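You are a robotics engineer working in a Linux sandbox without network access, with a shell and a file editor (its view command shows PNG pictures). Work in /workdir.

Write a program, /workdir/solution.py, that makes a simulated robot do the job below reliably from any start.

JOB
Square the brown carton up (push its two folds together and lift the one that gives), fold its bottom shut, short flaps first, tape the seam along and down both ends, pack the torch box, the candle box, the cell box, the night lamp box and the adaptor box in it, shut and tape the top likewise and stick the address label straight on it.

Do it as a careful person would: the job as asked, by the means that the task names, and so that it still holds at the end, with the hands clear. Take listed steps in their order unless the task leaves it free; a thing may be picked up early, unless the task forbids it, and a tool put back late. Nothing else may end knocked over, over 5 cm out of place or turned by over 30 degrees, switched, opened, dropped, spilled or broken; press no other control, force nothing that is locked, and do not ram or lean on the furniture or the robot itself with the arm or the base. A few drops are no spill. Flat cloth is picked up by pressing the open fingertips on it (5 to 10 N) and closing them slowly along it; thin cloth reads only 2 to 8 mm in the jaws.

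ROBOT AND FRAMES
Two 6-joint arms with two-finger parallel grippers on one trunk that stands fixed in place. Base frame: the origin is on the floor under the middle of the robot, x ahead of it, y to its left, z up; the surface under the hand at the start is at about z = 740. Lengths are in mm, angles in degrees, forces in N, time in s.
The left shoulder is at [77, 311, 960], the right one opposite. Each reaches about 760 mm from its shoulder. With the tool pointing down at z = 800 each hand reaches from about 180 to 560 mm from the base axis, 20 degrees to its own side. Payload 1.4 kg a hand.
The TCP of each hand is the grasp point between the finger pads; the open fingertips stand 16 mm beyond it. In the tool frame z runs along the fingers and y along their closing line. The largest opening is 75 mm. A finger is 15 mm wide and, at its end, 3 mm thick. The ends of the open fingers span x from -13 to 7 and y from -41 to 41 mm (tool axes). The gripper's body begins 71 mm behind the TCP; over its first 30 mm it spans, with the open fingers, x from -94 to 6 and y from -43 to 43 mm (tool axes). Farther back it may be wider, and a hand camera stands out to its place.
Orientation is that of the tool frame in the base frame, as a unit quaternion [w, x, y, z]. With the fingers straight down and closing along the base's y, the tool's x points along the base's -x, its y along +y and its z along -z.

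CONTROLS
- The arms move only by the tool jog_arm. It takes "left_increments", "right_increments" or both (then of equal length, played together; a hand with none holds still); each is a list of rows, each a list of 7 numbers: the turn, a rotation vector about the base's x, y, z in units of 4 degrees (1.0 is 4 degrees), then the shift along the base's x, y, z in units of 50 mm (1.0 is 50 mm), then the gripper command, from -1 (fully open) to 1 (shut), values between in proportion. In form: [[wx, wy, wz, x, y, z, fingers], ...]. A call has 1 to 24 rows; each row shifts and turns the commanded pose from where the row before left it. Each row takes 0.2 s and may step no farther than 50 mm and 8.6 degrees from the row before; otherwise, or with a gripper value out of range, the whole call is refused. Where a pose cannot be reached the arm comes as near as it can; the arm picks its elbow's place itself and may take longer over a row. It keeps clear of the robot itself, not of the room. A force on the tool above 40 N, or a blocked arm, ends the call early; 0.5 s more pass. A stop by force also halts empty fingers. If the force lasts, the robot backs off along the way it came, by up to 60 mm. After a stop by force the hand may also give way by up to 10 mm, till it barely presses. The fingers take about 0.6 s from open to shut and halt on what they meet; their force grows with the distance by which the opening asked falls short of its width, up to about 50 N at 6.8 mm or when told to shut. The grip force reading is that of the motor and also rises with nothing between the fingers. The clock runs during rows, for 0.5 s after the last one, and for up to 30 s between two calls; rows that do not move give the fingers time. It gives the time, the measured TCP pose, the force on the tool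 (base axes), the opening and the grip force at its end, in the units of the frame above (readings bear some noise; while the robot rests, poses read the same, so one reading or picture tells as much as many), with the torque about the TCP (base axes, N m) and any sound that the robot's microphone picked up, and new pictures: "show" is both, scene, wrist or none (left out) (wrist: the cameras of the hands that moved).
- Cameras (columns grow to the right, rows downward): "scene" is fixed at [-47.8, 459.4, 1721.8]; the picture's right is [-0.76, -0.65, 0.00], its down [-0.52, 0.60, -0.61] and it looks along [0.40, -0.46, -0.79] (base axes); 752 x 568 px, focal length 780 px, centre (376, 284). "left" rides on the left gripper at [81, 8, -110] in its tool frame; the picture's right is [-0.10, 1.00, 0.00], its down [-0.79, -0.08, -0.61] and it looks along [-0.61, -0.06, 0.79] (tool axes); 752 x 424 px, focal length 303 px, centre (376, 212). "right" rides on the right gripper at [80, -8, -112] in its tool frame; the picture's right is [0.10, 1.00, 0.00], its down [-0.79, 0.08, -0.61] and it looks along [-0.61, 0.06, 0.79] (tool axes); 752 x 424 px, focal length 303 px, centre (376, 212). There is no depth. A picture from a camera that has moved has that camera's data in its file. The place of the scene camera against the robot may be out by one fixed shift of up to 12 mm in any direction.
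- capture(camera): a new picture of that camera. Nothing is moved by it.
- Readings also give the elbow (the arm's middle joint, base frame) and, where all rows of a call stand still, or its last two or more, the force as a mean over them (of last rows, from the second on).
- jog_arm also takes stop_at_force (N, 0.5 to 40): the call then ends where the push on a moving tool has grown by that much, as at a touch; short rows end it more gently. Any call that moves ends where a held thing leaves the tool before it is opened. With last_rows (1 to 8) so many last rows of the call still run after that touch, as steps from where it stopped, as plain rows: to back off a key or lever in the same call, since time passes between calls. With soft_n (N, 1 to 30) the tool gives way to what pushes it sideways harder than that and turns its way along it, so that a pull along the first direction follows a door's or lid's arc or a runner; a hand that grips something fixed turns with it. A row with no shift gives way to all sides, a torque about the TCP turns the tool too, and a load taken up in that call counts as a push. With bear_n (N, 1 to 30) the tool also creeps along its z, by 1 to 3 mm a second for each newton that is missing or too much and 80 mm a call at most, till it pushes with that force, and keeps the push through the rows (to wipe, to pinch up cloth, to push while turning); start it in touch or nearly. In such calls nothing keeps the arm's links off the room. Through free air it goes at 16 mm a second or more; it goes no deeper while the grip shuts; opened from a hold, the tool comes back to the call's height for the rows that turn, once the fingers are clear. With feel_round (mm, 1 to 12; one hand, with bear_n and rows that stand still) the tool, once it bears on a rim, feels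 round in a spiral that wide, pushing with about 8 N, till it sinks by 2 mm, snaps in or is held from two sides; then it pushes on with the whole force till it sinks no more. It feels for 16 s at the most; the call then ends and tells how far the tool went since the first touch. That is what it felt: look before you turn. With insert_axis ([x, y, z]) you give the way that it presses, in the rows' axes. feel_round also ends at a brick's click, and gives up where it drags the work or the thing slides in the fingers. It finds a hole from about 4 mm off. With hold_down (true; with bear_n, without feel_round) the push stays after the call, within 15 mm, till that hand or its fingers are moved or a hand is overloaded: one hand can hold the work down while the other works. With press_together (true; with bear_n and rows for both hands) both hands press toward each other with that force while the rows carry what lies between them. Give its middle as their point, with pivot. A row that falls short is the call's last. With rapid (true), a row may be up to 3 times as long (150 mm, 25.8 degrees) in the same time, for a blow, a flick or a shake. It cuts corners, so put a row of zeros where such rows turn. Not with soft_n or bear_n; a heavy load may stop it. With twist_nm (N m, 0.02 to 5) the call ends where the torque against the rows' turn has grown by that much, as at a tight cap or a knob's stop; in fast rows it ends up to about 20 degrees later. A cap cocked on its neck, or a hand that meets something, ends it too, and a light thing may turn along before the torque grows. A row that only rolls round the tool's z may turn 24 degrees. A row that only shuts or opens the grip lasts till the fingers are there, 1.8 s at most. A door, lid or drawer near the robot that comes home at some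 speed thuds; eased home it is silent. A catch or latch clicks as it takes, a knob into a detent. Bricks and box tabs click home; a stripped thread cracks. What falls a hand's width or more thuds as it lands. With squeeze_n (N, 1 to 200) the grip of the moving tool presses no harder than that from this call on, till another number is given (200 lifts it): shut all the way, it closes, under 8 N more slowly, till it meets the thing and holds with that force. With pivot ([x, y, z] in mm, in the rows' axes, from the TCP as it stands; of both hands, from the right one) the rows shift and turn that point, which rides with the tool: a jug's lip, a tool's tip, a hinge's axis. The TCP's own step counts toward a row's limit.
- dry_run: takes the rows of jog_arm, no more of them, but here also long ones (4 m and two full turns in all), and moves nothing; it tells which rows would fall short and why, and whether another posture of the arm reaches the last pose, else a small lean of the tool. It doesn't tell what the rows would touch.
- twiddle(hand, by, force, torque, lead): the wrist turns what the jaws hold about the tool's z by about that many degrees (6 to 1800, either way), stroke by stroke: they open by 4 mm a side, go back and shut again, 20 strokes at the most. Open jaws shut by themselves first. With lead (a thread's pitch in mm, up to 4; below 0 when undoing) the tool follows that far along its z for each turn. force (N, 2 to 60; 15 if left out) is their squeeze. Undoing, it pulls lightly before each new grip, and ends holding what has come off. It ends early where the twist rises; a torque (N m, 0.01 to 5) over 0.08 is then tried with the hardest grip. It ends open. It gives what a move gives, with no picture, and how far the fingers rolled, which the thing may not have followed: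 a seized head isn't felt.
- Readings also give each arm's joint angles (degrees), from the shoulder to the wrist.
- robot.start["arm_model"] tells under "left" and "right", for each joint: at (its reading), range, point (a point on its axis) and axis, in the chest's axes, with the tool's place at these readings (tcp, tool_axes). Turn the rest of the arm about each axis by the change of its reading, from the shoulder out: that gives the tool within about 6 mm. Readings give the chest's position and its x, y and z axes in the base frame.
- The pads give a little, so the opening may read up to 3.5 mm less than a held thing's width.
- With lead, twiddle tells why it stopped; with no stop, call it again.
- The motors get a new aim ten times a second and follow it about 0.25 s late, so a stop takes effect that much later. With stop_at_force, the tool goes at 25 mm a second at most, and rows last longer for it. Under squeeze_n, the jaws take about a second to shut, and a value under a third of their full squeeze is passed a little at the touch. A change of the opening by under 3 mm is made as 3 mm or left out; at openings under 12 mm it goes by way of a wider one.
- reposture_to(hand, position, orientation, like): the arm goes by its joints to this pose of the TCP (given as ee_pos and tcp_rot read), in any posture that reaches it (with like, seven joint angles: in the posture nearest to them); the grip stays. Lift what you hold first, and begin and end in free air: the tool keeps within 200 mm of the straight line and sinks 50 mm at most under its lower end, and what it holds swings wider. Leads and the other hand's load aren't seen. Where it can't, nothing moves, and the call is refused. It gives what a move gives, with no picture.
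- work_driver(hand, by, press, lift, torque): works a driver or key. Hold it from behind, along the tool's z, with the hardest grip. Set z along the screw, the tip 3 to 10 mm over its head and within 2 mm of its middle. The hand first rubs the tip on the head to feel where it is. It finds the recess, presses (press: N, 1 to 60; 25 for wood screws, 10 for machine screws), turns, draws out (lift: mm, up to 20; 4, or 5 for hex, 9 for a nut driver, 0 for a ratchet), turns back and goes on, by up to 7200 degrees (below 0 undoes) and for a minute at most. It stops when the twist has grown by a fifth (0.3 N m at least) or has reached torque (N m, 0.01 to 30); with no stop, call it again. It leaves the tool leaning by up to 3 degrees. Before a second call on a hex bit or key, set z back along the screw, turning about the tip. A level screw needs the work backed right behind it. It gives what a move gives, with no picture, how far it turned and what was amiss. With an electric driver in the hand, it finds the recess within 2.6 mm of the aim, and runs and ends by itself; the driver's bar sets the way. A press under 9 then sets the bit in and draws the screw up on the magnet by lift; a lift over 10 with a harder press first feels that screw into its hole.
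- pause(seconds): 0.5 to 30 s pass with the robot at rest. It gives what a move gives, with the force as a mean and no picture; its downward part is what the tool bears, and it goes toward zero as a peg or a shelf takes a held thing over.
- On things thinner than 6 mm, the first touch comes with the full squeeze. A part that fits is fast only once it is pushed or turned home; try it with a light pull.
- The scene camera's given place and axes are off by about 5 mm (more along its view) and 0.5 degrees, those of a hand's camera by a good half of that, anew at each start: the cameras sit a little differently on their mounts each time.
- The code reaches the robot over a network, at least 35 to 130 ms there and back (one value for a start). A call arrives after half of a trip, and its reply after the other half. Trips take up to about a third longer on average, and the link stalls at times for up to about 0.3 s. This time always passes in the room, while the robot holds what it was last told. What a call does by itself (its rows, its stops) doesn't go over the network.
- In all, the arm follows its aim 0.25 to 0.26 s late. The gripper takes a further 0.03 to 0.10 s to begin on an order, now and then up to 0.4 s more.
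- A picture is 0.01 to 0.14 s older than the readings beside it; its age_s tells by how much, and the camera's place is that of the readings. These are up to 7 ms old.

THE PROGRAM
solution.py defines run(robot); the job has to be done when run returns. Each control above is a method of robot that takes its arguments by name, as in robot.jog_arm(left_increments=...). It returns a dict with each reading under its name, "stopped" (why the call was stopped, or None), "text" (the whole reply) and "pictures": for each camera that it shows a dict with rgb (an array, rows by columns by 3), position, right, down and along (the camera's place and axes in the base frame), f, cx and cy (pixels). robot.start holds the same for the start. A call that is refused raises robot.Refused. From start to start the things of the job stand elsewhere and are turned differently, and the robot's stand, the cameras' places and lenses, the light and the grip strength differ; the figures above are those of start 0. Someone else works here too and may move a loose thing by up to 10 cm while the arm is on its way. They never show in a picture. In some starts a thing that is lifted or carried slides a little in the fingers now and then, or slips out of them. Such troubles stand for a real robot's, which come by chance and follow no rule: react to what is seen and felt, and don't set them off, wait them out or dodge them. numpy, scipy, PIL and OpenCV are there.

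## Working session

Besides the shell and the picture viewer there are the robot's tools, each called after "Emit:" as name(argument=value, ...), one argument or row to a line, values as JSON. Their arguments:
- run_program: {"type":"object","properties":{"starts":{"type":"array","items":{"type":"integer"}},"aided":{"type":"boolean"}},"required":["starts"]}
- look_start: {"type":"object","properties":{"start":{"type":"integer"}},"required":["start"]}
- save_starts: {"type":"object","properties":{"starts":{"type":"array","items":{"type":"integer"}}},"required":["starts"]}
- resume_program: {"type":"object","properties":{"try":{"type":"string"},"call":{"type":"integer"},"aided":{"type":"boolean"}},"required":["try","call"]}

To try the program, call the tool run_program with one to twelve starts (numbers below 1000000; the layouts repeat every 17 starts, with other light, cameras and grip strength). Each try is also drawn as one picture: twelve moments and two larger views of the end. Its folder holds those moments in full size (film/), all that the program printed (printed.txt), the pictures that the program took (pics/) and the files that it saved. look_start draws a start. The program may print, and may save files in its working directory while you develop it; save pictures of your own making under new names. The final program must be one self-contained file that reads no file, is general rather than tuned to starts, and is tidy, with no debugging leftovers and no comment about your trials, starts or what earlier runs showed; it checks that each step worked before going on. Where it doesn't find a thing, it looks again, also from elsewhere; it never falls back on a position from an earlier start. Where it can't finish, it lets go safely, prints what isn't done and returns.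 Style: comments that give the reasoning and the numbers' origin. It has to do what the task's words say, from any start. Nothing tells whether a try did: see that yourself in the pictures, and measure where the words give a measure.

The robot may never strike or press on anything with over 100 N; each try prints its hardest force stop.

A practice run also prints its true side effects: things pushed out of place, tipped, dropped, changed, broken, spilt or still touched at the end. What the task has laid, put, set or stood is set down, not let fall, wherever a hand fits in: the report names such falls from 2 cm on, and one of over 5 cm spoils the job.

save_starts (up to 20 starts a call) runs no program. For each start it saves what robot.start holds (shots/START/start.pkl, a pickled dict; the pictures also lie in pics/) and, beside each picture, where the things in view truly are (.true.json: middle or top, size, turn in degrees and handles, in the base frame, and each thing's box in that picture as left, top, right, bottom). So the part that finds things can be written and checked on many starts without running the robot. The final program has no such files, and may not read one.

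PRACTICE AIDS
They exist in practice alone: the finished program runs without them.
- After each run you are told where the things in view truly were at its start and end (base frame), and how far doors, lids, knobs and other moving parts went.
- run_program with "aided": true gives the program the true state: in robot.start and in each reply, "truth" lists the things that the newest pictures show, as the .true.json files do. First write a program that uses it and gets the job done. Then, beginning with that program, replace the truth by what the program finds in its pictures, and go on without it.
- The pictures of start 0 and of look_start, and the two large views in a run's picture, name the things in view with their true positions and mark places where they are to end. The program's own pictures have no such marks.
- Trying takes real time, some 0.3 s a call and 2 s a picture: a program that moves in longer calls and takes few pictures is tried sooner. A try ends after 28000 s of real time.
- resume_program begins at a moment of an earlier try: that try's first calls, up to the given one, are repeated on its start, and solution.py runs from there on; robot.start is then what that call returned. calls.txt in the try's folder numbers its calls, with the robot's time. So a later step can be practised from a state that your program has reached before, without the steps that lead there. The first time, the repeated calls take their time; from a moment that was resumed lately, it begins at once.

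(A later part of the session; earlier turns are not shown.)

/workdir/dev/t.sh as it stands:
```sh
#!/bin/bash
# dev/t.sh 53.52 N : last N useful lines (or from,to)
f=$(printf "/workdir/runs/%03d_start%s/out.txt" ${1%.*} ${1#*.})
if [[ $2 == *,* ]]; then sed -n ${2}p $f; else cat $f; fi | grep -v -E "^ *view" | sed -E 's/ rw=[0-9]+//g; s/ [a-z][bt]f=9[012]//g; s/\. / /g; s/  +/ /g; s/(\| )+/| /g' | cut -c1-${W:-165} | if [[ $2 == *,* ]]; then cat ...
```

```bash
cd /workdir; cat src/h_*
```

```text
# ---------------------------------------------------------------------------------------------
# Squaring the carton up. It lies flat on one long wall. The hands push its two folds together,
# and the right one lifts its fold as that gives. Dead flat, the folds are in line and only jam;
# so it is first opened a little with the left hand on the ledge that shows of the lower layer.
# A row is the left hand's (lean, tilt, place) and the right one's (pitch, place).
# ---------------------------------------------------------------------------------------------

LEDGE = -(DEPTH / 2 + FLAP)     # where the lower long flap ends, 4 mm beyond the short one on it
CAGE = 29.5, 51.0               # how far from the fold the fingertips lie on its two walls
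BESIDE = 27.0                   # drawn out this far, the lower finger passes the fold by 1 cm
AJAR = 7.0                      # from this angle on, the folds give to a push
CRACKED = 36.0                  # any wider, and the upper layer meets the hand on the ledge
WALL_STOP = 135.0               # creases spring back by a third, so from here to square
# 20 N let the table's friction take the other hand's push. The tips' sloping end would slide off
# the ledge without a push ahead.
PINNING = vec(4, 0, -20)
SQUARING_BOUNDS = {False: ((17, -35, -20, -10, -42), (24, 15, 35, 45, -30)),    # flat
                   True: ((-15, -25, 0, -10, -42), (45, 25, 0, 45, 20))}        # ajar
SLIDING = (-200, -200, -30), (200, 200, 30)     # how far the carton may first be shifted and turned


def pin(bed, row, ahead, height):
    """Shut fingertips on the ledge, turned by 9 degrees so that their roots clear the rising flaps."""
    attitude = bed @ ry(-row[..., 0]) @ rx(row[..., 1]) @ rz(-99) @ DOWN
    return touching(attitude, place(bed, vec(LEDGE + ahead, row[..., 2], height)), DOWNWARD)


def chock(bed, row, angle, out=0, height=0):
    """Shut fingertips on the table, against the lower fold. They lean away as its wall rises."""
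    attitude = bed @ rx(-max(0, angle - 58)) @ ry(-row[..., 0]) @ rz(row[..., 1]) @ DOWN
    return touching(attitude, place(bed, vec(row[..., 4], LENGTH / 2 + 9 + out, height)), DOWNWARD)


def cage_width(angle):
    """The fingers open with the fold; held still, they would wedge on it."""
    return min(norm(vec(CAGE[1] - CAGE[0] * cos(max(angle, 55)), CAGE[0] * sin(max(angle, 55)))), FULL_OPENING)


def cage(bed, row, angle, out=0):
    """The lower finger lies on the rising wall, the upper one on the wall that it lifts."""
    pitch, along, steep = row[..., 3], row[..., 4], max(angle, 55)
    lean = atan2(CAGE[0] * sin(steep), CAGE[1] - CAGE[0] * cos(steep))
    point = vec(along, CAGE[0] * cos(steep) - LENGTH / 2 - WIDTH * cos(angle) - out * cos(angle / 2),
                max(7 * (angle > AJAR), 2 * CARD + WIDTH * sin(angle) + out * sin(angle / 2) - CAGE[0] * sin(steep)))
    spot = vec(10 * np.tanh(pitch / 5) - 3, -cage_width(angle) / 2, TIP)
    return bed @ shift(point) @ rx(lean) @ ry(-pitch) @ DOWN @ shift(-spot), spot


def crowding(bot, balls):
    """The risk for a carton that takes up these balls. A box only costs the work of moving it."""
    return nearness(gaps(balls, bot.blocks("carton", *BOXES) + BODY).min(-1), 4) + sum(
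        0.15 * above(-gaps(balls, bot.things[name].blocks()).min(-1), -12, 6) for name in BOXES if name in bot.things)


def make_room(bot, balls):
    for name in BOXES:
        if name in bot.things and gaps(balls, bot.things[name].blocks()).min() < 3:
            move_box(bot, name, balls)
            bot.rest("left")


def sweep(carton):
    """Balls that fill what the carton takes up while it is squared, in the frame of its bed.
    The hands push it up to 2 cm ahead."""
    left_hand = [vec(np.linspace(LEDGE, -LEDGE, 7), LENGTH / 2 + 25, 35, 15), vec((-20, 15, 50), LENGTH / 2 + 80, 45, 20)]
    return np.vstack([fill(carton.lying(shift(ahead, 0, 0), angle).blocks(), spacing) for angle, spacing, ahead
                      in ((2, 60, 0), (25, 120, 20), (45, 120, 20), (90, 250, 10), (WALL_STOP, 250, 0))] + left_hand)


def squaring_risk(bot, bed, start, rows):
    others, ajar = bot.blocks("carton"), start > AJAR
    best, play = ((0, 0, 0, 0, -15), (25, 25, 1, 20, 25)) if ajar else ((17, 0, 20, 0, -35), (2, 15, 20, 20, 20))
    total = 0.02 * (((rows[:, :5] - best) / play) ** 2).sum(-1)
    for angle in (start, 50, 100, WALL_STOP) if ajar else (start, 25):
        tools, openings = {"right": cage(bed, rows, angle, BESIDE * (angle == start))[0]}, {"left": 0, "right": cage_width(angle)}
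        if angle <= 100:
            tools["left"] = (chock(bed, rows, angle) if ajar else pin(bed, rows, -12 * (angle == start), CARD))[0]
        walls = [(bed @ pose, half) for pose, half in bot.things["carton"].lying(np.eye(4), angle).blocks()]
        pushes = {"left": (PINNING / (1 + (ajar or angle == start)), vec(0, 0, TIP))}
        total = total + 0.7 * bot.risk(tools, openings, others, walls, alone=angle > 100, pushes=pushes)
    # Afterwards a hand has to get at the flaps, between them and the robot's deck.
    total = total + (not ajar) * nearness(place(bed, (LEDGE, 0, 0))[..., 0] - 242, 10)
    return total + nearness(bot.table_margin(place_all(bed, vec(LEDGE - 12, (-20, 40), 0))), 5)


def slide_carton(bot, goal, room):
    """Draw the flat carton over the table with the fingertips of both hands pressed on it, after
    clearing its way and the balls of `room`."""
    carton = bot.things["carton"]
    bed, flat = carton.bed(), fill(carton.lying(np.eye(4), 2).blocks(), 40)
    step = inverse(bed) @ goal

    def way(share, early):
        """Each of the two shifts and the turn may come early or late, to get round what is near."""
        done = share + early * min(share, 1 - share)
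        return bed @ shift(origin(step) * done) @ rz(rotation_vector(step)[2] * done[..., 2])

    def passing(early):
        return np.concatenate([move_balls(way(share, early), flat) for share in np.linspace(0.2, 0.8, 5)], -2)

    early = least(lambda rows: crowding(bot, passing(rows)) + 0.02 * norm(rows), (-1,) * 3, (1,) * 3, 60, 3)[1]
    make_room(bot, np.vstack([passing(early), room]))

    def touches(rows, share):
        found = {}
        for hand, row in zip(HANDS, np.split(rows, 2, -1)):
            frame = way(share, early) @ shift(row[..., 0], -WIDTH / 2 - 120 * MIRROR[hand], 3 * CARD)
            found[hand] = touching(frame @ rz(row[..., 1]) @ ry(-row[..., 2]) @ DOWN, origin(frame), DOWNWARD, 40)
        return found

    def tools(rows, share, height=0):
        return {hand: raised(height) @ pose for hand, (pose, _) in touches(rows, share).items()}

    def risk(rows):
        return (sum(bot.risk(tools(rows, share), 40, bot.blocks("carton")) for share in (0, 0.5, 1))
                + 0.03 * ((rows / ((50, 200, 20) * 2)) ** 2).sum(-1))

    rows = choose(risk, (-40, -110, -10) * 2, (90, 110, 35) * 2, "slide the carton", 500, 9)
    log("  early", early)  # DEBUG
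    for hand, tool in tools(rows, 0, 25 + WIDTH * sin(carton.corner)).items():
        bot.travel(hand, tool, opening=40)
    for before, share, force in ((0, 0, 0), (0, 0, 8), (0, 0.5, 8), (0.5, 1, 8), (0.5, 1, 3)):
        # The friction of card on the table is 0.4.
        drags = {hand: 0.4 * unit(origin(tools(rows, share)[hand] - tools(rows, before)[hand])) for hand in HANDS}
        bot.move(tools(rows, share), {hand: (force * (DOWNWARD + drags[hand]), spot)
                                      for hand, (_, spot) in touches(rows, share).items()}, 60)
    bot.move(tools(rows, 1, 35 + WIDTH * sin(carton.corner)), speed=150)
    bot.things["carton"] = carton.lying(goal, carton.corner)


def look_at_lying(bot):
    carton = bot.things["carton"]
    guesses = [carton.lying(carton.bed(), angle) for angle in (2, 20, 40, 60, 85)]
    return bot.look("carton", HANDS, carton_freedom(15, 0, 0), guesses)


def plan_squaring(bot):
    """The hands' row for the carton where it lies, after sliding it if they have no room there."""
    for bearable in (0.45, 0.9, 1.5, np.inf):
        carton = look_at_lying(bot)
        bed, (low, high) = carton.bed(), SQUARING_BOUNDS[carton.corner > AJAR]

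        def beds(rows):
            return bed @ shift(rows[..., 5], rows[..., 6], 0) @ rz(rows[..., 7])

        def risk(rows):
            return (squaring_risk(bot, beds(rows), 2, rows) + 0.05 * norm(rows[:, 5:] / (60, 60, 15))
                    + crowding(bot, move_balls(beds(rows), sweep(carton))))

        here = partial(squaring_risk, bot, bed, carton.corner)
        # Sliding presses it flat again, so once it has begun to open more is put up with.
        stay = carton.corner > 25 or (least(here, low, high)[0] / (4 if carton.corner > 4 else 1)
                                      + crowding(bot, move_balls(bed, sweep(carton))) < bearable)
        goal = bed if stay else beds(choose(risk, *np.hstack([SQUARING_BOUNDS[False], SLIDING]), "square up", 600, 10))
        # Boxes are easier to get at now than when the carton stands next to them.
        room = np.vstack([move_balls(goal, sweep(carton)), work_place(bot, Carton(np.eye(4)))[1]])
        if stay:
            make_room(bot, room)
            if carton.corner < AJAR:
                fetch_boxes(bot, room)
            return choose(here, low, high, "square up")
        slide_carton(bot, goal, room)


def pin_ledge(bot, bed, row):
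    """Feel for the table, slide in until the upper layer stops the fingertips, and go down.
    How far down they get tells what they are on. Gives how far ahead they are."""
    def feel(ahead, force):
        pose, spot = pin(bed, row, ahead, 0)
        bot.move({"left": pose}, {"left": (rotate(bed, force), spot)}, 40)
        return place(inverse(bed) @ bot.arm["left"].pose, spot) - (LEDGE, 0, 0)

    bot.settle({"left": pin(bed, row, -12, 8)[0]}, 2.5)
    table, height, edge = feel(-12, (0, 0, -8))[2], 7.0, 0.0
    for _ in range(3):
        bot.move({"left": pin(bed, row, edge - 10, table + height + 3)[0]}, speed=40)
        bot.settle({"left": pin(bed, row, edge - 8, table + height)[0]}, 1.0)
        bot.move({"left": pin(bed, row, edge + 3, table + height)[0]}, speed=20)
        log("  slid", place(inverse(bed) @ bot.arm["left"].pose, pin(bed, row, 0, 0)[1]))  # DEBUG
        reached, _, level = feel(edge + 5, (0.7, 0, -8)) - (0, 0, table)
        log("  pin", table, height, reached, level); peek(bot, "left")  # DEBUG
        if 1.4 < level < 5.2:
            return reached
        bot.move({"left": pin(bed, row, reached, table + 14)[0]}, speed=40)
        height, edge = (height - 2.5, edge) if level > CARD else (height + 2, reached + 5)
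    raise Trouble("the lower layer could not be pinned")


def raise_fold(bot, row, angles, inward, left_hand=None, bending=2.5):
    """Lift the caged fold through these angles, while the left hand does what `left_hand` gives
    for each: a pose and a push. The push down the wall keeps the fold in the fingers, and the one
    along the arc bends the creases. Gives what the latter has come to, or 0 if the fold slips or jams."""
    carton = bot.things["carton"]
    bed = carton.bed()
    for angle in angles:
        pose, spot = cage(bed, row, angle)
        bot.arm["right"].opening = cage_width(angle - 5)
        poses, pushes = {"right": pose}, {"right": (rotate(bed @ rx(-angle), (0, inward(angle), bending)), spot)}
        if left_hand:
            poses["left"], pushes["left"] = left_hand(angle)
        done = bot.move(poses, pushes, 50)
        bot.things["carton"] = carton.lying(bed, angle)
        astray = rotate(inverse(bed @ rx(-angle)), place(bot.arm["right"].pose, spot) - place(pose, spot))
        log("  ", round(angle), astray.round(), bot.arm["right"].width, bot.arm["right"].force.round(), round(bending, 1)); angle == angles[-1] and peek(bot)  # DEBUG
        if max(astray[1], -astray[2]) > 18 or not done:
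            return 0
        bending = np.clip(bending - 0.1 * astray[2], 2, 2.5 + angle / 25)    # the hand gives by 0.1 N a mm
    return bending


def meet_fold(bot, row):
    """Bring the lower finger under the fold."""
    carton, arm = bot.things["carton"], bot.arm["right"]
    bed, spot = carton.bed(), cage(np.eye(4), row, carton.corner)[1]

    def at(out, height=0):
        return raised(height) @ cage(bed, row, carton.corner, out)[0]

    bot.fingers("right", cage_width(carton.corner), squeeze=14, rows=1)     # so that the fold can open them
    bot.move({"right": at(BESIDE, 8)}, learn=0.8)
    if carton.corner > AJAR:
        bot.move({"right": at(18)}, speed=40)
        bot.move({"right": at(0)}, {"right": (rotate(bed, (0, 4, 0)), spot)}, 40)
        return
    # The flat fold is only 5 mm off the table, on which the rubber fingertip would stick.
    # So the finger feels for the table, and comes in just above it.
    bot.press("right", (at(BESIDE), spot), 2, 30)
    table = place(arm.pose - at(BESIDE), spot)[2]
    log("   table", table, arm.force)  # DEBUG
    bot.move({"right": at(BESIDE, table + 5)}, speed=40)
    bot.settle({"right": at(21, table + 2)}, 1.0)
    bot.move({"right": at(11, table + 2)}, speed=25)
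    log("   meet", rotate(inverse(bed), place(arm.pose - at(11, table), spot)), arm.force)  # DEBUG
    bot.move({"right": at(6, table)}, {"right": (rotate(bed, (0, 2.5, -0.5)), spot)}, 40)
    log("   meet", rotate(inverse(bed), place(arm.pose - at(6, table), spot)), arm.force)  # DEBUG


def leave_fold(bot, row, kept):
    """Let the walls spring back to the share of their angle that they keep, and take the hand off."""
    carton = bot.things["carton"]
    bed, rest = carton.bed(), kept * carton.corner
    bot.move({"right": [cage(bed, row, angle, 6)[0] for angle in np.linspace(carton.corner, rest - 4, 5)[1:]]
              + [raised(up) @ cage(bed, row, rest - 4, out)[0] for out, up in ((22, 0), (38, 3), (44, 25))]})
    bot.things["carton"] = carton.lying(bed, rest)


def crack_open(bot, row):
    bed = bot.things["carton"].bed()
    ahead = pin_ledge(bot, bed, row)
    pose, spot = pin(bed, row, ahead, CARD)
    bot.move({"left": pose}, {"left": (rotate(bed, PINNING), spot)}, 60)
    meet_fold(bot, row)
    if raise_fold(bot, row, (13, 25, CRACKED), lambda angle: 2 + angle / 20):
        bot.wait(5)
    leave_fold(bot, row, 0.38)
    bot.move({"left": [pin(bed, row, ahead - 2, 8)[0], pin(bed, row, -15, 16)[0], pin(bed, row, -22, 70)[0]]})


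def push_open(bot, row):
    bed, start = bot.things["carton"].bed(), bot.things["carton"].corner

    def inward(angle):
        """At first the push has to point below the other fold, or the carton only tips. Once the
        wall is upright, it presses the carton on the table and frees the left hand."""
        return np.interp(angle, (25, 45, 75, 100, 112, WALL_STOP), (9, 6, 6, 12, 9, 3.5))

    def chocking(angle):
        pose, spot = chock(bed, row, angle)
        return pose, (rotate(bed, (0, -0.6 * inward(angle) * cos(angle), -10)), spot)

    bot.settle({"left": chock(bed, row, start, 0, 6)[0]}, 2)
< truncated lines 272-409 >
...or _ in range(3):
        carton = bot.things["carton"]
        if carton.pose[2, 2] > 0.5 and carton.pose[0, 0] - 0.6 * carton.pose[1, 0] < 0:
            carton.pose, carton.flaps = carton.pose @ rz(180), np.roll(carton.flaps, 2, 1)
        goal, room = work_place(bot, carton.but(pose=np.eye(4)))
        bot.work_pose = goal
        make_room(bot, room)
        if carton.away_from(carton.but(pose=goal)) < 35:
            return
        carry_carton(bot, [goal, goal @ rz(180)])
        bot.look("carton", HANDS, carton_freedom())
    raise Trouble("the carton does not stand in its place")


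def back_to_work(bot, attempt):
    """Bring the carton back if it has been pushed away and still has a flap to take it by.
    After two attempts, the work goes on where it stands."""
    carton = bot.look("carton", HANDS, carton_freedom(3, 15)) if attempt else bot.things["carton"]
    crowded = past_shoulder(carton.pose) < min(-15, past_shoulder(bot.work_pose) - 15)
    if attempt < 2 and (crowded or carton.away_from(carton.but(pose=bot.work_pose)) > 60) and carton.flaps[UPPER].min() < 70:
        carry_carton(bot, [bot.work_pose])
        bot.look("carton", HANDS, carton_freedom(3, 15))


def stand_up(bot, attempt):
    if attempt:
        bot.look("carton", HANDS, carton_freedom())
    bring_to_work(bot)


def turn_over(bot, attempt):
    if bot.look("carton", HANDS, carton_freedom(3, 2)).flaps[UPPER].min() > 45:
        if bot.things["carton"].pose[2, 2] > 0.5:
            tip_over(bot)
        carton = bot.things["carton"]       # from here on its top flaps are the upper ones
        bot.things["carton"] = carton.but(pose=carton.pose @ ry(180), corner=180 - carton.corner,
                                          flaps=np.repeat([[0.0], [90.0]], 4, 1))
    bring_to_work(bot)
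    spread_flaps(bot, [LEFT, RIGHT], 3)     # the boxes have to pass between them
    spread_flaps(bot, [NEAR, FAR], 6)


# ---------------------------------------------------------------------------------------------
# Folding flaps. A crease that is held for some seconds keeps 0.6 of its bend. A long flap jams
# on a short one that stands up by more than a few degrees, a short one on a long one that leans in.
# ---------------------------------------------------------------------------------------------

KEPT, OVERFOLD, SHUT = 0.58, 150.0, 89.0
FOLDING_STEPS = 5, 12, 20, 30, 42, 60, 76, 86, 96, 115, 132, 143
FORK = 34.0             # the opening with which the fingers straddle a flap


def resistance(side, angle):
    """The newtons at the fingertips that a crease takes. It is as strong as it is long."""
    return np.interp(angle, (0, 12, 25, 60, 80), (1.5, 4.3, 6.3, 6.3, 5.2)) * (1 if side in (LEFT, RIGHT) else 0.72)


class Pusher:
    """A hand that folds one flap to the angle `last`. Its fingers straddle the flap and the outer
    one pushes with its pad: on the slippery back of a finger, the tube would slide and fold flat.
    Above the flap they shut, and roll so that the palm fits between the other flaps. A row is the
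    hand's lean, tilt and roll, each at first and at last, and its place along the flap. A first
    roll below 0 means the other finger."""

    def __init__(self, hand, carton, side, last, row):
        self.hand, self.carton, self.side, self.last, self.row = hand, carton, side, last, row
        self.angle = carton.flaps[UPPER, side]
        self.extra = 0.0        # the push that this flap has needed beyond its usual resistance
        self.bearing = 0.0      # the weight that the hand puts on it while it holds it

    def flap(self, angle):
        return self.carton.flap(self.side, UPPER, angle)

    def opening(self, angle):
        return FORK * (angle <= 60)

    def touch(self, angle, out=0):
        row, flap, share = self.row, self.flap(angle), max(angle, 0) / self.last
        lean, tilt = (row[..., i] + (row[..., i + 1] - row[..., i]) * share for i in (0, 2))
        finger = np.sign(row[..., 4])
        roll = 78 * finger + row[..., 4] + row[..., 5] * np.interp(angle, (60, min(self.last, 115)), (0, 1))
        attitude = self.carton.wall(self.side) @ ry(lean) @ rx(tilt) @ rz(roll) @ DOWN
        # Near the flap's edge the push is light; later the tips keep further from slipping off it.
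        lever = np.interp(angle, (0, 50, 80, 150), (62, 60, 54, 48))
        pose, spot = touching(attitude, place(flap, vec(CARD + out, row[..., 6], lever)), -flap[:3, 0])
        inward = vec(0, finger * self.opening(angle) / 2, 0)
        return pose @ shift(inward), spot - inward

    def over(self):
        return raised(30) @ self.touch(self.angle, 12)[0]

    def hook(self, angle, inside=0):
        """The inner finger's pad against the flap's edge."""
        first, spot = self.touch(0)[0], vec(0, np.sign(self.row[4]) * FORK / 2, TIP - 14)
        return shift(place(self.flap(angle), (-inside, self.row[6], FLAP)) - place(first, spot)) @ first, spot


def plan_pushers(bot, carton, sides, lasts, places=(0, 0)):
    """A pusher for each hand, for two opposite flaps."""
    others, folding = bot.blocks("carton"), [(side, UPPER) for side in sides]

    def pushers(rows):
        return [Pusher(hand, carton, *job) for hand, *job in zip(HANDS, sides, lasts, np.split(rows, 2, -1))]

    def risk(rows):
        both = pushers(rows)
        total = 0.03 * ((rows / ((40, 90, 20, 40, 90, 120, 900) * 2)) ** 2).sum(-1)
        total = total + sum(0.2 * nearness(bot.arm[p.hand].joints(p.over())[0][:, 2] - STRETCHED, 4) for p in both)
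        for stage in (-90, 60, 76, 105, 180)[:4 + (max(lasts) > 105)]:
            angles = np.clip(stage, [p.angle for p in both], lasts)
            now, openings = carton.folded(sides, angles), {p.hand: p.opening(a) for p, a in zip(both, angles)}
            tools = {p.hand: p.touch(angle, 12 * (stage < 0))[0] for p, angle in zip(both, angles)}
            pushes = {p.hand: (-6 * now.flap(p.side)[:3, 0], vec(0, 0, TIP)) for p in both if stage > 0}
            total = total + bot.risk(tools, openings, others + now.blocks(folding), [now.panel(*f) for f in folding],
                                     pushes=pushes)
            for p in both:      # only the very tips are to touch, and the inner one not at all
                tool, flap = tools[p.hand], now.flap(p.side)
                fingers = hand_balls(openings[p.hand])[:FINGER_COUNT]
                shanks = move_balls(tool, fingers[fingers[:, 2] < -10])
                total = total + nearness(gaps(shanks, [now.panel(p.side, UPPER)]).min(-1), 2)
                if not openings[p.hand]:
                    total = total + nearness(-tool[..., :3, 2] @ flap[:3, 0] - 0.1, 0.05)
                if stage == 76:     # the inner finger comes in over the flap's edge
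                    total = total + nearness(np.sign(p.row[:, 4]) * (tool[..., :3, 1] @ flap[:3, 0]) + 0.05, 0.05)
        return total

    low, high = ([value for at in places for value in (*bounds, at + play)]
                 for bounds, play in (((-5, -25, -40, -40, -24, -100), -3), ((28, 50, 40, 40, 24, 100), 3)))
    return pushers(choose(risk, low, high, "fold the flaps", 900, 14))


def meet_flaps(bot, pushers):
    for p in pushers:
        bot.travel(p.hand, p.over(), opening=p.opening(p.angle))
    if len(pushers) == 2:
        bot.confirm_carton()
    bot.move({p.hand: p.touch(p.angle, 12)[0] for p in pushers}, learn=0.9)
    bot.settle({p.hand: p.touch(p.angle, 2)[0] for p in pushers}, 2.5)


def push_step(bot, pushers, angle, holder):
    """Push the flaps to this angle; gives how far the worst one trails. A `holder` takes half of the level push."""
    poses, pushes, trailing = {}, {}, []
    for p in pushers:
        p.angle = max(angle, p.angle)
        bot.arm[p.hand].opening = p.opening(p.angle)
        poses[p.hand], spot = p.touch(p.angle)
        pushes[p.hand] = -(resistance(p.side, p.angle) + p.extra) * p.flap(p.angle)[:3, 0], spot
    if holder:
        poses[holder.hand], spot = holder.touch(holder.angle)
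        pushes[holder.hand] = holder.bearing * DOWNWARD - pushes[pushers[0].hand][0] * (0.5, 0.5, 0), spot
    bot.move(poses, pushes, 60)
    for p in pushers:
        astray = rotate(inverse(p.flap(p.angle)), place(bot.arm[p.hand].pose - poses[p.hand], pushes[p.hand][1]))
        p.behind = astray  # DEBUG
        trailing.append(astray[0])
        bot.things["carton"].flaps[UPPER, p.side] = p.angle - astray[0]     # a millimetre makes a degree
        if norm(astray) > 26 or angle > 80 and bot.arm[p.hand].width > 0.5:
            raise Trouble("a flap jams")
        # A hand gives by 0.2 N a mm. Deep in the carton it truly trails more than it reads.
        p.extra = np.clip(p.extra + 0.2 * astray[0], 0 if angle > 140 else -1.8, 4)
    log("   ", angle, *[a for p in pushers for a in (p.hand[0], p.behind.round(), round(p.extra, 1))])  # DEBUG
    return max(trailing)


def push_flaps(bot, pushers, last, holder=None):
    """Fold in short steps, and let a trailing flap catch up before going on: a fingertip that
    is held back swings down the flap, where it has less leverage still."""
    for angle in [a for a in FOLDING_STEPS if min(p.angle for p in pushers) < a < last] + [last, last]:
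        for _ in range(3):
            if push_step(bot, pushers, angle, holder) < 8:
                break
        40 < angle < 65 and peek(bot)  # DEBUG
    peek(bot)  # DEBUG


def spread_flaps(bot, sides, most):
    """Draw two opposite flaps apart if one leans in by more than `most`. They keep a third of the bend."""
    for angle in (-22, -32):
        carton = bot.things["carton"]
        if carton.flaps[UPPER, sides].max() <= most or carton.flaps[UPPER].max() > 30:
            break
        pushers = plan_pushers(bot, carton, sides, (SHUT, SHUT))
        bot.rest("right")
        meet_flaps(bot, pushers)
        bot.move({p.hand: p.hook(p.angle, 10)[0] for p in pushers})
        for stage in (angle / 2, angle):
            bot.move({p.hand: p.hook(stage)[0] for p in pushers},
                     {p.hand: (0.8 * resistance(p.side, -stage) * p.flap(stage)[:3, 0], p.hook(stage)[1]) for p in pushers}, 60)
        bot.wait(2)
        peek(bot)  # DEBUG
        bot.move({p.hand: [p.hook(angle / 3, 12)[0], raised(35) @ p.hook(angle / 3, 12)[0]] for p in pushers})
        carton.flaps[UPPER, sides] = angle / 4
        bot.look("carton", HANDS, carton_freedom(3, 15))


def hold_flap(bot, pusher, force):
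    """Bear down on a shut flap, which also holds the carton still."""
    pusher.angle, pusher.bearing = pusher.last + 1, force
    for share in (0.5, 1):
        bot.press(pusher.hand, pusher.touch(pusher.angle), share * force)


def leave_flaps(bot, pushers, rest):
    """Let the flaps spring back against the fingertips, and lift these off."""
    bot.move({p.hand: [p.touch((p.last + rest) / 2, 3)[0], p.touch(rest, 3)[0], raised(15) @ p.touch(rest, 15)[0] @ raised(-20)]
              for p in pushers}, speed=100)
    bot.things["carton"].flaps[UPPER, [p.side for p in pushers]] = rest


def shut_last_flap(bot, left, right):
    """The left flap, held down, keeps both short ones out of the right one's way."""
    push_flaps(bot, [right], SHUT, left)
    bot.wait(6)
    leave_flaps(bot, [left, right], KEPT * SHUT)
    if bot.look("carton", HANDS, carton_freedom(3, 15)).flaps[UPPER].min() < 38:
        raise Trouble("a flap sprang open again")


def fold_bottom(bot, attempt):
    """The empty tube slides easily, so opposite flaps are begun at once and the pushes cancel."""
    back_to_work(bot, attempt)
    spread_flaps(bot, [LEFT, RIGHT], 3)
    carton = bot.things["carton"]
    if carton.flaps[UPPER, [LEFT, RIGHT]].max() < 30:
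        short = plan_pushers(bot, carton, (NEAR, FAR), (OVERFOLD, OVERFOLD))
        bot.rest("right")
        meet_flaps(bot, short)
        push_flaps(bot, short, OVERFOLD + 4 * attempt)
        bot.wait(8 + 5 * attempt)
        leave_flaps(bot, short, KEPT * OVERFOLD)
        carton = bot.look("carton", HANDS, carton_freedom(flaps=15))
        if carton.flaps[UPPER, [NEAR, FAR]].min() < 80:
            raise Trouble("a flap sprang open again")
    left, right = long = plan_pushers(bot, carton, (LEFT, RIGHT), (SHUT, SHUT))
    bot.rest("right")
    meet_flaps(bot, long)
    if left.angle < 35:
        push_flaps(bot, long, 42)
        right.bearing = 2.5
        push_flaps(bot, [left], 60, right)
        right.angle, right.bearing = right.angle - 12, 0    # it springs back by that much
    push_flaps(bot, [left], 86, right)
    hold_flap(bot, left, 20)
    shut_last_flap(bot, left, right)


def make_way(bot, holder, left):
    """Swing the hand that holds a short flap out of the left flap's way, about its fingertips.
    The right flap may be brushed aside by it."""
    carton = bot.things["carton"].folded([RIGHT], -12)
    swept = [carton.folded([LEFT], angle).panel(LEFT, UPPER) for angle in np.linspace(15, SHUT, 7)]
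    balls = hand_balls(0)
    balls[:, 3] += 0.2 * np.minimum(TIP - balls[:, 2], 90)      # for a true lean that is 10 degrees off

    def swung(by):
        return Pusher("right", holder.carton, holder.side, holder.last, holder.row + by @ np.eye(7)[1:6:2])

    def risk(by):
        held = {"right": swung(by).touch(holder.last)[0]}
        total = nearness(gaps(move_balls(held["right"], balls), swept).min(-1), 4) + 0.1 * norm(by / 30) ** 2
        total = total + bot.risk(held, 0, bot.blocks("carton") + [carton.panel(RIGHT, UPPER)], alone=True)
        return total + sum(bot.risk({"left": tool, **held}, {"left": FORK, "right": 0}, [], margin=4)
                           for tool in [left.over()] + [left.touch(angle)[0] for angle in (30, 60, SHUT)]) / 2

    holder.row = swung(choose(risk, (-20, -10, -40), (20, 25, 40), "make way for the flap")).row
    hold_flap(bot, holder, holder.bearing)


def fold_top(bot, attempt):
    """The boxes lie under the far flap, so it can't be creased hard enough to stay down. The right
    hand holds it until the left long flap lies on it."""
    if not attempt:
        bot.look("carton", HANDS, carton_freedom(3, 15))
    back_to_work(bot, attempt)
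    spread_flaps(bot, [LEFT, RIGHT], 3 - 2 * min(attempt, 1))
    carton, far = bot.things["carton"], None
    left, right = plan_pushers(bot, carton.folded((NEAR, FAR), 90), (LEFT, RIGHT), (SHUT, SHUT), (-12, 10))
    bot.rest("right")
    if left.angle < 30:
        close, far = short = plan_pushers(bot, carton, (NEAR, FAR), (OVERFOLD, 98), (20, -24))
        meet_flaps(bot, short)
        push_flaps(bot, short, 96)
        hold_flap(bot, far, 25)
        push_flaps(bot, [close], OVERFOLD + 4 * attempt, far)
        bot.wait(8 + 5 * attempt)
        leave_flaps(bot, [close], KEPT * OVERFOLD)
        make_way(bot, far, left)
    meet_flaps(bot, [left])
    push_flaps(bot, [left], 86, far)
    hold_flap(bot, left, 22)
    if far:
        leave_flaps(bot, [far], 86)
    meet_flaps(bot, [right])
    shut_last_flap(bot, left, right)
```

```bash
cd /workdir; sed -n 270,412p src/h_*
```

```text
    bot.settle({"left": chock(bed, row, start, 0, 6)[0]}, 2)
    bot.press("left", chock(bed, row, start), 10)
    meet_fold(bot, row)
    bending = raise_fold(bot, row, np.linspace(start, 100, int(abs(100 - start) / 13) + 2)[1:], inward, chocking)
    angle = bot.things["carton"].corner
    if not bending:     # without the left hand, a jammed carton would shoot away
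        leave_fold(bot, row, 0.45)
    bot.move({"left": [chock(bed, row, angle, 6, 8)[0], chock(bed, row, angle, 25, 50)[0]]})
    bot.rest("left")
    if bending:
        bending = raise_fold(bot, row, (112, 124, WALL_STOP), inward, None, min(bending, 3.5))
        bot.wait(8 if bending else 1)
        leave_fold(bot, row, 0.68 if bending else 0.5)


def square_up(bot, attempt):
    for _ in range(4):
        row = plan_squaring(bot)
        bed, start = bot.things["carton"].bed(), bot.things["carton"].corner
        bot.travel("right", raised(45) @ cage(bed, row, start, BESIDE)[0], opening=cage_width(start))
        bot.travel("left", (chock(bed, row, start, 8, 45) if start > AJAR else pin(bed, row, -18, 30))[0], opening=0)
        bot.confirm_carton()
        (push_open if start > AJAR else crack_open)(bot, row)
        if bot.things["carton"].corner > 70 and look_at_lying(bot).corner > 80:
            return
    raise Trouble("the carton does not stay square")


# ---------------------------------------------------------------------------------------------
# Moving and turning the squared carton.
# ---------------------------------------------------------------------------------------------


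def carry_carton(bot, goals):
    """Pinch one of the upper flaps and set the carton down at one of the goals. If no hand
    can turn a lying carton that far, it is stood up where it is."""
    carton, others = bot.things["carton"], bot.blocks("carton")
    shape = carton.but(pose=np.eye(4))
    rim = fill(shape.blocks(), 110)

    def way(goal, row, share):
        lift = row[..., 3] * min(1, 8 * share, 8 - 8 * share)
        return raised(lift) @ grounded(carton, between(carton.pose, goal, share))

    def pinch(side, row, out=0, slant=0):
        return (shape.flap(side) @ shift(CARD / 2, row[..., 0], FLAP - 10) @ ry(slant) @ raised(out) @ rx(row[..., 1])
                @ rz(90 + 180 * np.round(row[..., 2])) @ DOWN)

    def risk(hand, side, goal, rows):
        total = 0.02 * ((rows / (100, 60, 100, 50, 15)) ** 2).sum(-1)
        for share, out in ((0, 42), (0, 0), (0.2, 0), (0.45, 0), (0.8, 0), (1, 0), (1, 42)):
            at = carton.but(pose=way(goal, rows, share))
            tool = at.pose @ pinch(side, rows, out, rows[:, 4] * (share == 0))
            total = total + 0.5 * bot.risk({hand: tool}, 36 * (share in (0, 1)), others + at.blocks([(side, UPPER)]),
                                           [at.panel(side, UPPER)], alone=True)
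            if 0 < share < 1:
                total = total + nearness(gaps(move_balls(at.pose, rim), others + BODY).min(-1), 5)
        return total

    bounds = (-65, -70, 0, 14, 0), (65, 70, 1, 100, 22)
    heights = np.array([origin(carton.flap(side))[2] for side in range(4)])
    options = [(0, goal) for goal in goals]
    if abs(carton.pose[2, 2]) < 0.5:
        hinge = unit(np.cross(carton.pose[:3, 2], goals[0][:3, 2]))
        options.append((0.7, Thing(carton.pose, []).varied(np.r_[0, 0, 0, 90 * hinge]).pose))
    _, hand, side, goal = min(((cost + least(partial(risk, hand, side, goal), *bounds, 120, 3)[0], hand, side, goal)
                               for cost, goal in options for hand in HANDS
                               for side in np.flatnonzero(heights > heights.max() - 20)), key=lambda o: o[0])
    row = choose(partial(risk, hand, side, goal), *bounds, "carry the carton")
    log("  by", hand, side)  # DEBUG
    bot.rest(OTHER[hand])
    bot.travel(hand, carton.pose @ pinch(side, row, 45, row[4]), opening=45)
    bot.confirm_carton()
    bot.settle({hand: carton.pose @ pinch(side, row, 0, row[4])}, 3)
    if bot.fingers(hand, 0) < 0.5:
        raise Trouble("the flap was missed")
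    try:
        bot.move({hand: [way(goal, row, share) @ pinch(side, row) for share in np.linspace(0.2, 0.88, 7)]}, speed=120)
        bot.move({hand: raised(8) @ way(goal, row, 1) @ pinch(side, row)}, learn=0.9)
        bot.move({hand: raised(-2) @ way(goal, row, 1) @ pinch(side, row)}, speed=40)
    except Trouble:
        carton.pose = min(carton.pose, grounded(carton, goal),
                          key=lambda pose: norm(origin(pose @ pinch(side, row) - bot.arm[hand].pose)))
        raise
    bot.fingers(hand, 36)
    carton.pose = grounded(carton, goal)
    bot.relax(hand)
    bot.move({hand: carton.pose @ pinch(side, row, 48)}, speed=150)


def tip_over(bot):
    """Lay the carton on its far wall. A finger of each hand presses on a long wall; between these
    two points the carton swings as they lift its near end over the far one."""
    carton, others = bot.things["carton"], bot.blocks("carton")
    start, foot = carton.pose, shift(LENGTH / 2, 0, LEDGE)

    def way(angle, lift=0):
        return raised(lift) @ start @ shift(-TIP_BACK * min(angle / 65, 1), 0, 0) @ foot @ ry(angle) @ inverse(foot)

    def touch(hand, row, angle, lift=0, out=0):
        side, flipped = -MIRROR[hand], np.round(row[..., 3])
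        spot = vec(0, side * (1 - 2 * flipped) * FULL_OPENING / 2, TIP)     # the outer finger's pad
        attitude = (shift(-origin(start)) @ start @ ry(row[..., 0] + row[..., 2] * angle / 90)
                    @ rx(-side * row[..., 1]) @ rz(180 * flipped) @ DOWN)
        point = place(way(angle, lift), (20 - LENGTH / 2, side * (WIDTH / 2 + CARD + out), 15))
        return shift(point) @ attitude @ shift(-spot), spot

    def risk(rows):
        total = 0.1 * ((rows[:, [1, 5]] / 30) ** 2 + (rows[:, [2, 6]] / 90 - 1) ** 2).mean(-1)
        for angle in (0, 45, 90):
            tools = {hand: touch(hand, r, angle, 0, 12)[0] for hand, r in zip(HANDS, np.split(rows, 2, -1))}
            total = total + 0.5 * bot.risk(tools, FULL_OPENING, others + carton.but(pose=way(angle)).blocks())
        return total

    rows = choose(risk, (-80, 10, 0, 0) * 2, (0, 45, 90, 1) * 2, "turn the carton over", 900, 14)
    rows = dict(zip(HANDS, np.split(rows, 2)))

    def poses(*steps):
        return {hand: [touch(hand, row, *step)[0] for step in steps] for hand, row in rows.items()}

    bot.rest("right")
    for hand, (pose,) in poses((0, 30, 20)).items():
        bot.travel(hand, pose, opening=FULL_OPENING)
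    bot.confirm_carton()
    bot.settle({hand: pose for hand, (pose,) in poses((0, 0, 10)).items()}, 2.5)
    # The pads bear the carton's 1.1 N at a squeeze of 4 N; under more the soft wrists buckle.
    for steps, borne, speed in (([(0, 0)], 0, 40), ([(10, 0), (20, 0)], 0.3, 40),
                                ([(35, 5), (50, 10), (65, 10)], 0.5, 80), ([(75, 0), (90, -3)], 0, 50)):
        bot.move(poses(*steps), {hand: (rotate(start, (0, 4 * MIRROR[hand], borne)), touch(hand, row, 0)[1])
                                 for hand, row in rows.items()}, speed)
    bot.move(poses((90, 0, 15), (90, 0, 28)))
    bot.things["carton"] = carton.but(pose=way(90))
    if bot.look("carton", HANDS, carton_freedom(3, 2), [carton]).pose[2, 2] > 0.5:
        raise Trouble("the carton did not tip over")


def bring_to_work(bot):
    """Carry the empty carton to its work place, if it isn't there. It is the same both ways round."""
    for _ in range(3):
        carton = bot.things["carton"]
        if carton.pose[2, 2] > 0.5 and carton.pose[0, 0] - 0.6 * carton.pose[1, 0] < 0:
            carton.pose, carton.flaps = carton.pose @ rz(180), np.roll(carton.flaps, 2, 1)
```

```bash
cd /workdir; cat src/z_*; cat src/c_*
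```

```text
# ---------------------------------------------------------------------------------------------
# The job.
# ---------------------------------------------------------------------------------------------

# What is to be done, by which step, and how often that may be begun.
STEPS = [("squaring the carton", square_up, 14),
         ("standing it up", stand_up, 8),
         ("folding its bottom", fold_bottom, 4),
         ("taping its bottom", tape_seam, 6),
         ("putting the gun aside", park_gun, 4),
         ("turning the carton over", turn_over, 9),
         *[("packing the " + name, partial(pack_box, name), 8) for name in BOXES],
         ("folding the top", fold_top, 4),
         ("taping the top", tape_seam, 6),
         ("putting the gun aside", park_gun, 4),
         ("putting the gun back", return_gun, 4),
         ("taking the label", take_label, 4),
         ("laying the label on", lay_label, 3),
         ("pressing the label down", press_label, 2)]


def free_hand(bot, hand):
    """Lay down what a hand still holds, and draw it out of the work."""
    arm = bot.arm[hand]
    bot.relax(hand)
    if arm.held:
        bot.wait(3)     # if it has slipped out, the fingers take this long to shut
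    if arm.held and arm.width > 8:
        if arm.holds == "gun":
            put_gun(bot, bot.picked_from)
        else:
            bot.travel(hand, raised(45) @ bot.picked_from @ inverse(arm.held.pose), 150)
            put_box(bot, hand, bot.picked_from, FULL_OPENING)
    elif arm.held:      # it has slipped out, and lies somewhere below
        bot.release(hand)
    elif arm.width > arm.opening + 0.4 and arm.holds != "label":    # it pinches a flap
        bot.fingers(hand, min(arm.width + 25, FULL_OPENING), rows=5)
    bot.move({hand: [arm.pose, raised(25) @ arm.pose @ raised(-35)]})


def let_go(bot):
    """After a trouble, bring both hands to rest. They may be stopped again on the way."""
    for attempt in range(4):
        try:
            for hand in HANDS:
                if bot.arm[hand].held or origin(bot.arm[hand].pose)[2] < TABLE + 300:
                    free_hand(bot, hand)
            return bot.rest(*HANDS[::(-1) ** attempt])
        except Trouble as trouble:
            log("!! TROUBLE in let_go", trouble)  # DEBUG
            if attempt == 3:
                raise trouble


def perform(bot, step, attempts):
    """Each step begins by looking, so it can be begun again from wherever it went wrong."""
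    bot.elbow_room = 0.0
    for attempt in range(attempts):
        try:
            return step(bot, attempt)
        except Trouble as trouble:
            log("!! TROUBLE", trouble); peek(bot)  # DEBUG
            let_go(bot)
            if attempt == attempts - 1:
                raise


def run(robot):
    bot, left_to_do = Watcher(robot), list(STEPS)
    try:
        perform(bot, Watcher.survey, 3)
        while left_to_do:
            perform(bot, *left_to_do[0][1:])
            left_to_do.pop(0)
        bot.rest(*HANDS)
    except (Trouble, robot.Refused) as trouble:
        print("Stopped: %s. Not done: %s." % (trouble, "; ".join(name for name, *_ in left_to_do) or "nothing"))
# ---------------------------------------------------------------------------------------------
# Moving. The joints are soft, so the command leads them: by their give under the force that is
# wanted, by their friction, and by whatever lag the last reading still showed.
# ---------------------------------------------------------------------------------------------

FRICTION = vec(0.15, 0.5, 0.35, 0.25, 0.25, 0.25)   # degrees by which a moving joint trails
ROW_TIME, ROW_SHIFT, ROW_TURN, ROWS = 0.2, 48.0, 8.3, 24
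STRETCHED = 34.0                                    # with its elbow bent by less, the arm strays
NO_PUSH = (vec(0, 0, 0), vec(0, 0, 0))


class Trouble(Exception):
    """A step has not worked."""


class Arm(Linkage):
    """What is known about one arm. Readings and commands are those of the `ideal` linkage."""

    least_bend = 12.0       # toward a pose that is out of reach, the elbow keeps off its stop

    def __init__(self, hand):
        super().__init__(hand)
        self.ideal = Linkage(hand)
        self.offset = np.zeros(6)       # true joint angles less their readings
        self.reading = self.command = None
        self.anchored = False           # whether the command is known, not just estimated
        self.opening = self.width = FULL_OPENING
        self.force = np.zeros(3)
        self.lag = np.zeros(6)
        self.sense = np.zeros(6)        # the way in which each joint last moved
        self.push = NO_PUSH             # (force in base axes, point in the tool frame)
        self.weight = NO_PUSH           # likewise, to bear what is carried
        self.holds = self.held = None   # the name of what is carried, and that thing

    @property
    def q(self):
        return self.ideal.joints(self.reading)[0] + self.offset

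    @property
    def pose(self):
        return self.tool_pose(self.q)

    @property
    def load(self):
        return None if self.held is None else fill(self.held.blocks(), 45)

    def spare(self, q):
        return np.minimum(super().spare(q), super().spare(q - self.offset))

    def lead(self, q, push):
        return sum(self.give(q, *load) for load in (push, self.weight) if load is not NO_PUSH) - self.offset

    def commands(self, path, push):
        """The joint commands that take the arm through the joint angles of `path`."""
        out, before = [self.ideal.joints(self.command)[0]], self.q
        for q in path:
            self.sense = np.where(np.abs(q - before) > 0.15, np.sign(q - before), self.sense)
            out.append(np.clip(q + self.lead(q, push) + self.lag + FRICTION * self.sense,
                               JOINT_LOW + [0, 0, 2, 0, 0, 0], JOINT_HIGH))
            before = q
        self.push = push
        return np.array(out)

    def lag_now(self):
        return (self.ideal.joints(self.command)[0] - self.q - self.lead(self.q, self.push)
                - FRICTION * self.sense)


class Motion:
    """Both arms, moved along paths of joint angles."""

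    def __init__(self, robot):
        self.robot, self.heard = robot, ""
        self.elbow_room = 0.0       # the added room that plans leave round the arms
        self.arm = {hand: Arm(hand) for hand in HANDS}
        self.read(robot.start)
        for hand, arm in self.arm.items():
            arm.opening = arm.width
            self.anchor(hand)

    def read(self, reply):
        self.reply = reply
        self.heard += "".join(line for line in reply["text"].splitlines() if "heard" in line)
        for hand, arm in self.arm.items():
            arm.reading = shift(reply[hand + "_ee_pos"])
            arm.reading[:3, :3] = Rotation.from_quat(np.roll(reply[hand + "_tcp_rot"], -1)).as_matrix()
            arm.width, arm.force = reply[hand + "_width"], vec(*reply[hand + "_contact_force"])

    def send(self, poses, **options):
        """Command these poses, one a row. False if the robot would not go all the way."""
        rows = {}
        for hand, way in poses.items():
            arm, way = self.arm[hand], np.concatenate([[self.arm[hand].command], way])
            turns = rotation_vector(way[1:] @ inverse(way[:-1])) / 4
            fingers = np.full((len(turns), 1), np.clip(1 - 2 * arm.opening / FULL_OPENING, -1, 1))
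            rows[hand] = np.hstack([turns, np.diff(origin(way), axis=0) / 50, fingers]).tolist()
            arm.command = way[-1]
        for first in range(0, len(turns), ROWS):
            part = {hand + "_increments": r[first:first + ROWS] for hand, r in rows.items()}
            self.read(self.robot.jog_arm(**part, **options))
            stopped = self.reply["stopped"]
            if stopped or "out of reach" in self.reply["text"]:
                for hand in HANDS if stopped else poses:
                    self.anchor(hand)
                if stopped:
                    raise Trouble(str(stopped))
                return False
        return True

    def anchor(self, hand):
        """After a call has ended early the command is unknown; this sets it to the reading."""
        arm, reply = self.arm[hand], self.reply
        arm.command, arm.lag, arm.push, arm.anchored = arm.reading, np.zeros(6), NO_PUSH, True
        try:
            self.read(self.robot.reposture_to(
                hand=hand, position=list(reply[hand + "_ee_pos"]),
                orientation=list(reply[hand + "_tcp_rot"]), like=list(reply[hand + "_joint angles"])))
        except self.robot.Refused:
            arm.anchored = False
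            arm.command = arm.ideal.tool_pose(arm.q - arm.offset + arm.give(arm.q, -arm.force, (0, 0, 0)))

    def follow(self, paths, pushes=None, speed=80.0, learn=0.0):
        """Take the arms through equally long paths of joint angles, ending with the given pushes.

        `learn` is the share of a free hand's remaining error that later commands make up for."""
        knots = {h: self.arm[h].commands(path, (pushes or {}).get(h, NO_PUSH))
                 for h, path in paths.items()}
        count = len(next(iter(knots.values())))

        def joints_at(times):
            return {h: vec(*[np.interp(times, range(count), j) for j in k.T]) for h, k in knots.items()}

        def poses_at(times):
            return {h: self.arm[h].ideal.tool_pose(q) for h, q in joints_at(times).items()}

        fine = np.linspace(0, count - 1, 24 * count)
        step = min(ROW_SHIFT, speed * ROW_TIME)
        turn = min(ROW_TURN, step / 3)      # a degree swings the wrist by about 3 mm
        lengths = [np.maximum(norm(np.diff(origin(p), axis=0)) / step,
                              norm(rotation_vector(p[1:] @ inverse(p[:-1]))) / turn) for p in poses_at(fine).values()]
        # A nearly straight elbow overshoots, so it is only bent slowly.
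        lengths += [np.abs(np.diff(q[:, 2])) / np.interp(q[1:, 2], (STRETCHED, 42, 50), (1.5, 4, 30))
                    for q in joints_at(fine).values()]
        along = np.r_[0, np.cumsum(np.max(lengths, 0) + 1e-9)]
        # Fast moves begin and end with shorter rows, so that the soft wrist does not swing.
        ramp = [0.3, 0.65] if speed > 100 and along[-1] > 1 else []
        sizes = np.cumsum(ramp + [1] * int(np.ceil(along[-1] - 2 * sum(ramp))) + ramp[::-1])
        done = self.send(poses_at(np.interp(sizes / sizes[-1] * along[-1], along, fine)))
        for arm in [self.arm[hand] for hand in paths if done]:
            if not arm.push[0].any():
                arm.lag = arm.lag + learn * (arm.lag_now() - arm.lag)
        return done

    def move(self, poses, pushes=None, speed=80.0, learn=0.0):
        """The same for one tool pose, or a list of them, for each hand."""
        paths = {h: self.arm[h].joints(np.reshape(p, (-1, 4, 4)))[0] for h, p in poses.items()}
        return self.follow(paths, pushes, speed, learn)

    def settle(self, poses, within=1.5, speed=80.0):
        """Go to poses in free air and correct until the fingertips are there."""
        for _ in range(4):
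            self.move(poses, speed=speed, learn=0.9)
            if any(int(newtons) > 7 for newtons in re.findall(r"leant on .* up to (\d+) N", self.reply["text"])):
                self.elbow_room += 10
                raise Trouble("something is in the arm's way")
            if any(norm(self.arm[hand].force) > 15 for hand in poses):     # more than the joints' friction
                raise Trouble("something is in the hand's way")
            if all(norm(origin(self.arm[h].pose) - origin(p)) < within for h, p in poses.items()):
                break

    def relax(self, *hands):
        """Forget the lag that was learnt under a load."""
        for hand in hands:
            self.arm[hand].lag = np.zeros(6)

    def fingers(self, hand, opening, squeeze=200, rows=3):
        """Open or shut one hand at rest; gives the width that it then reads."""
        arm = self.arm[hand]
        arm.opening = opening
        self.send({hand: [arm.command] * rows}, squeeze_n=squeeze)
        return arm.width

    def wait(self, seconds):
        self.read(self.robot.pause(seconds=seconds))
```

```bash
cd /workdir; W=170 dev/t.sh 70.123 400 2>/dev/null | head -5; grep -n "TROUBLE" runs/070_start123/out.txt | head -20; ls runs/070_start123 runs/070_start123/film
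```

```text
gauge [ 2.2 -0 0 ] 0.2 [ 1.2 0.5 -0.3 -3.2 1.4 -0.9] [-0.9 0.3 0.7 4.9 -0.6 -1 ]
 see #43 carton 0.96 [360 -33 746.] -103.2 c 2.0 [0 0 0 0.] err [ 0 0 -0.] | [379, 41, 742] yaw -103.0 tilt 0 lw=2
 see #43 board 0.92 [741 96 873.] 0.7
 see #43 table 0.68 [530 -99 740.] -1.5
 see #43 gun 0.99 [ 325 -432 769.] -1.1 err [-2 -0 0.] 0.2 tilt 0
120:!! TROUBLE stopped in row 1 (right hand): the held thing left the tool; the commanded pose is now the measured one
180:!! TROUBLE stopped in row 6 (left hand): the arm was blocked (hand on something outside); the commanded pose is now the measured one
238:!! TROUBLE no room to carry the carton
245:!! TROUBLE no room to carry the carton
267:!! TROUBLE the flaps won't go down
285:!! TROUBLE the flaps won't go down
303:!! TROUBLE the flaps won't go down
321:!! TROUBLE the flaps won't go down
runs/070_start123:
calls.txt
film
film.png
glances.pkl
out.txt
pics
printed.txt
shots.pkl
solution.py
state_0.pkl
state_1.pkl
state_2.pkl
state_3.pkl
trace.pkl

runs/070_start123/film:
00_0s.png
01_214s.png
02_607s.png
03_716s.png
04_762s.png
05_849s.png
06_907s.png
07_971s.png
08_1000s.png
09_1047s.png
10_1080s.png
11_1112s.png
```

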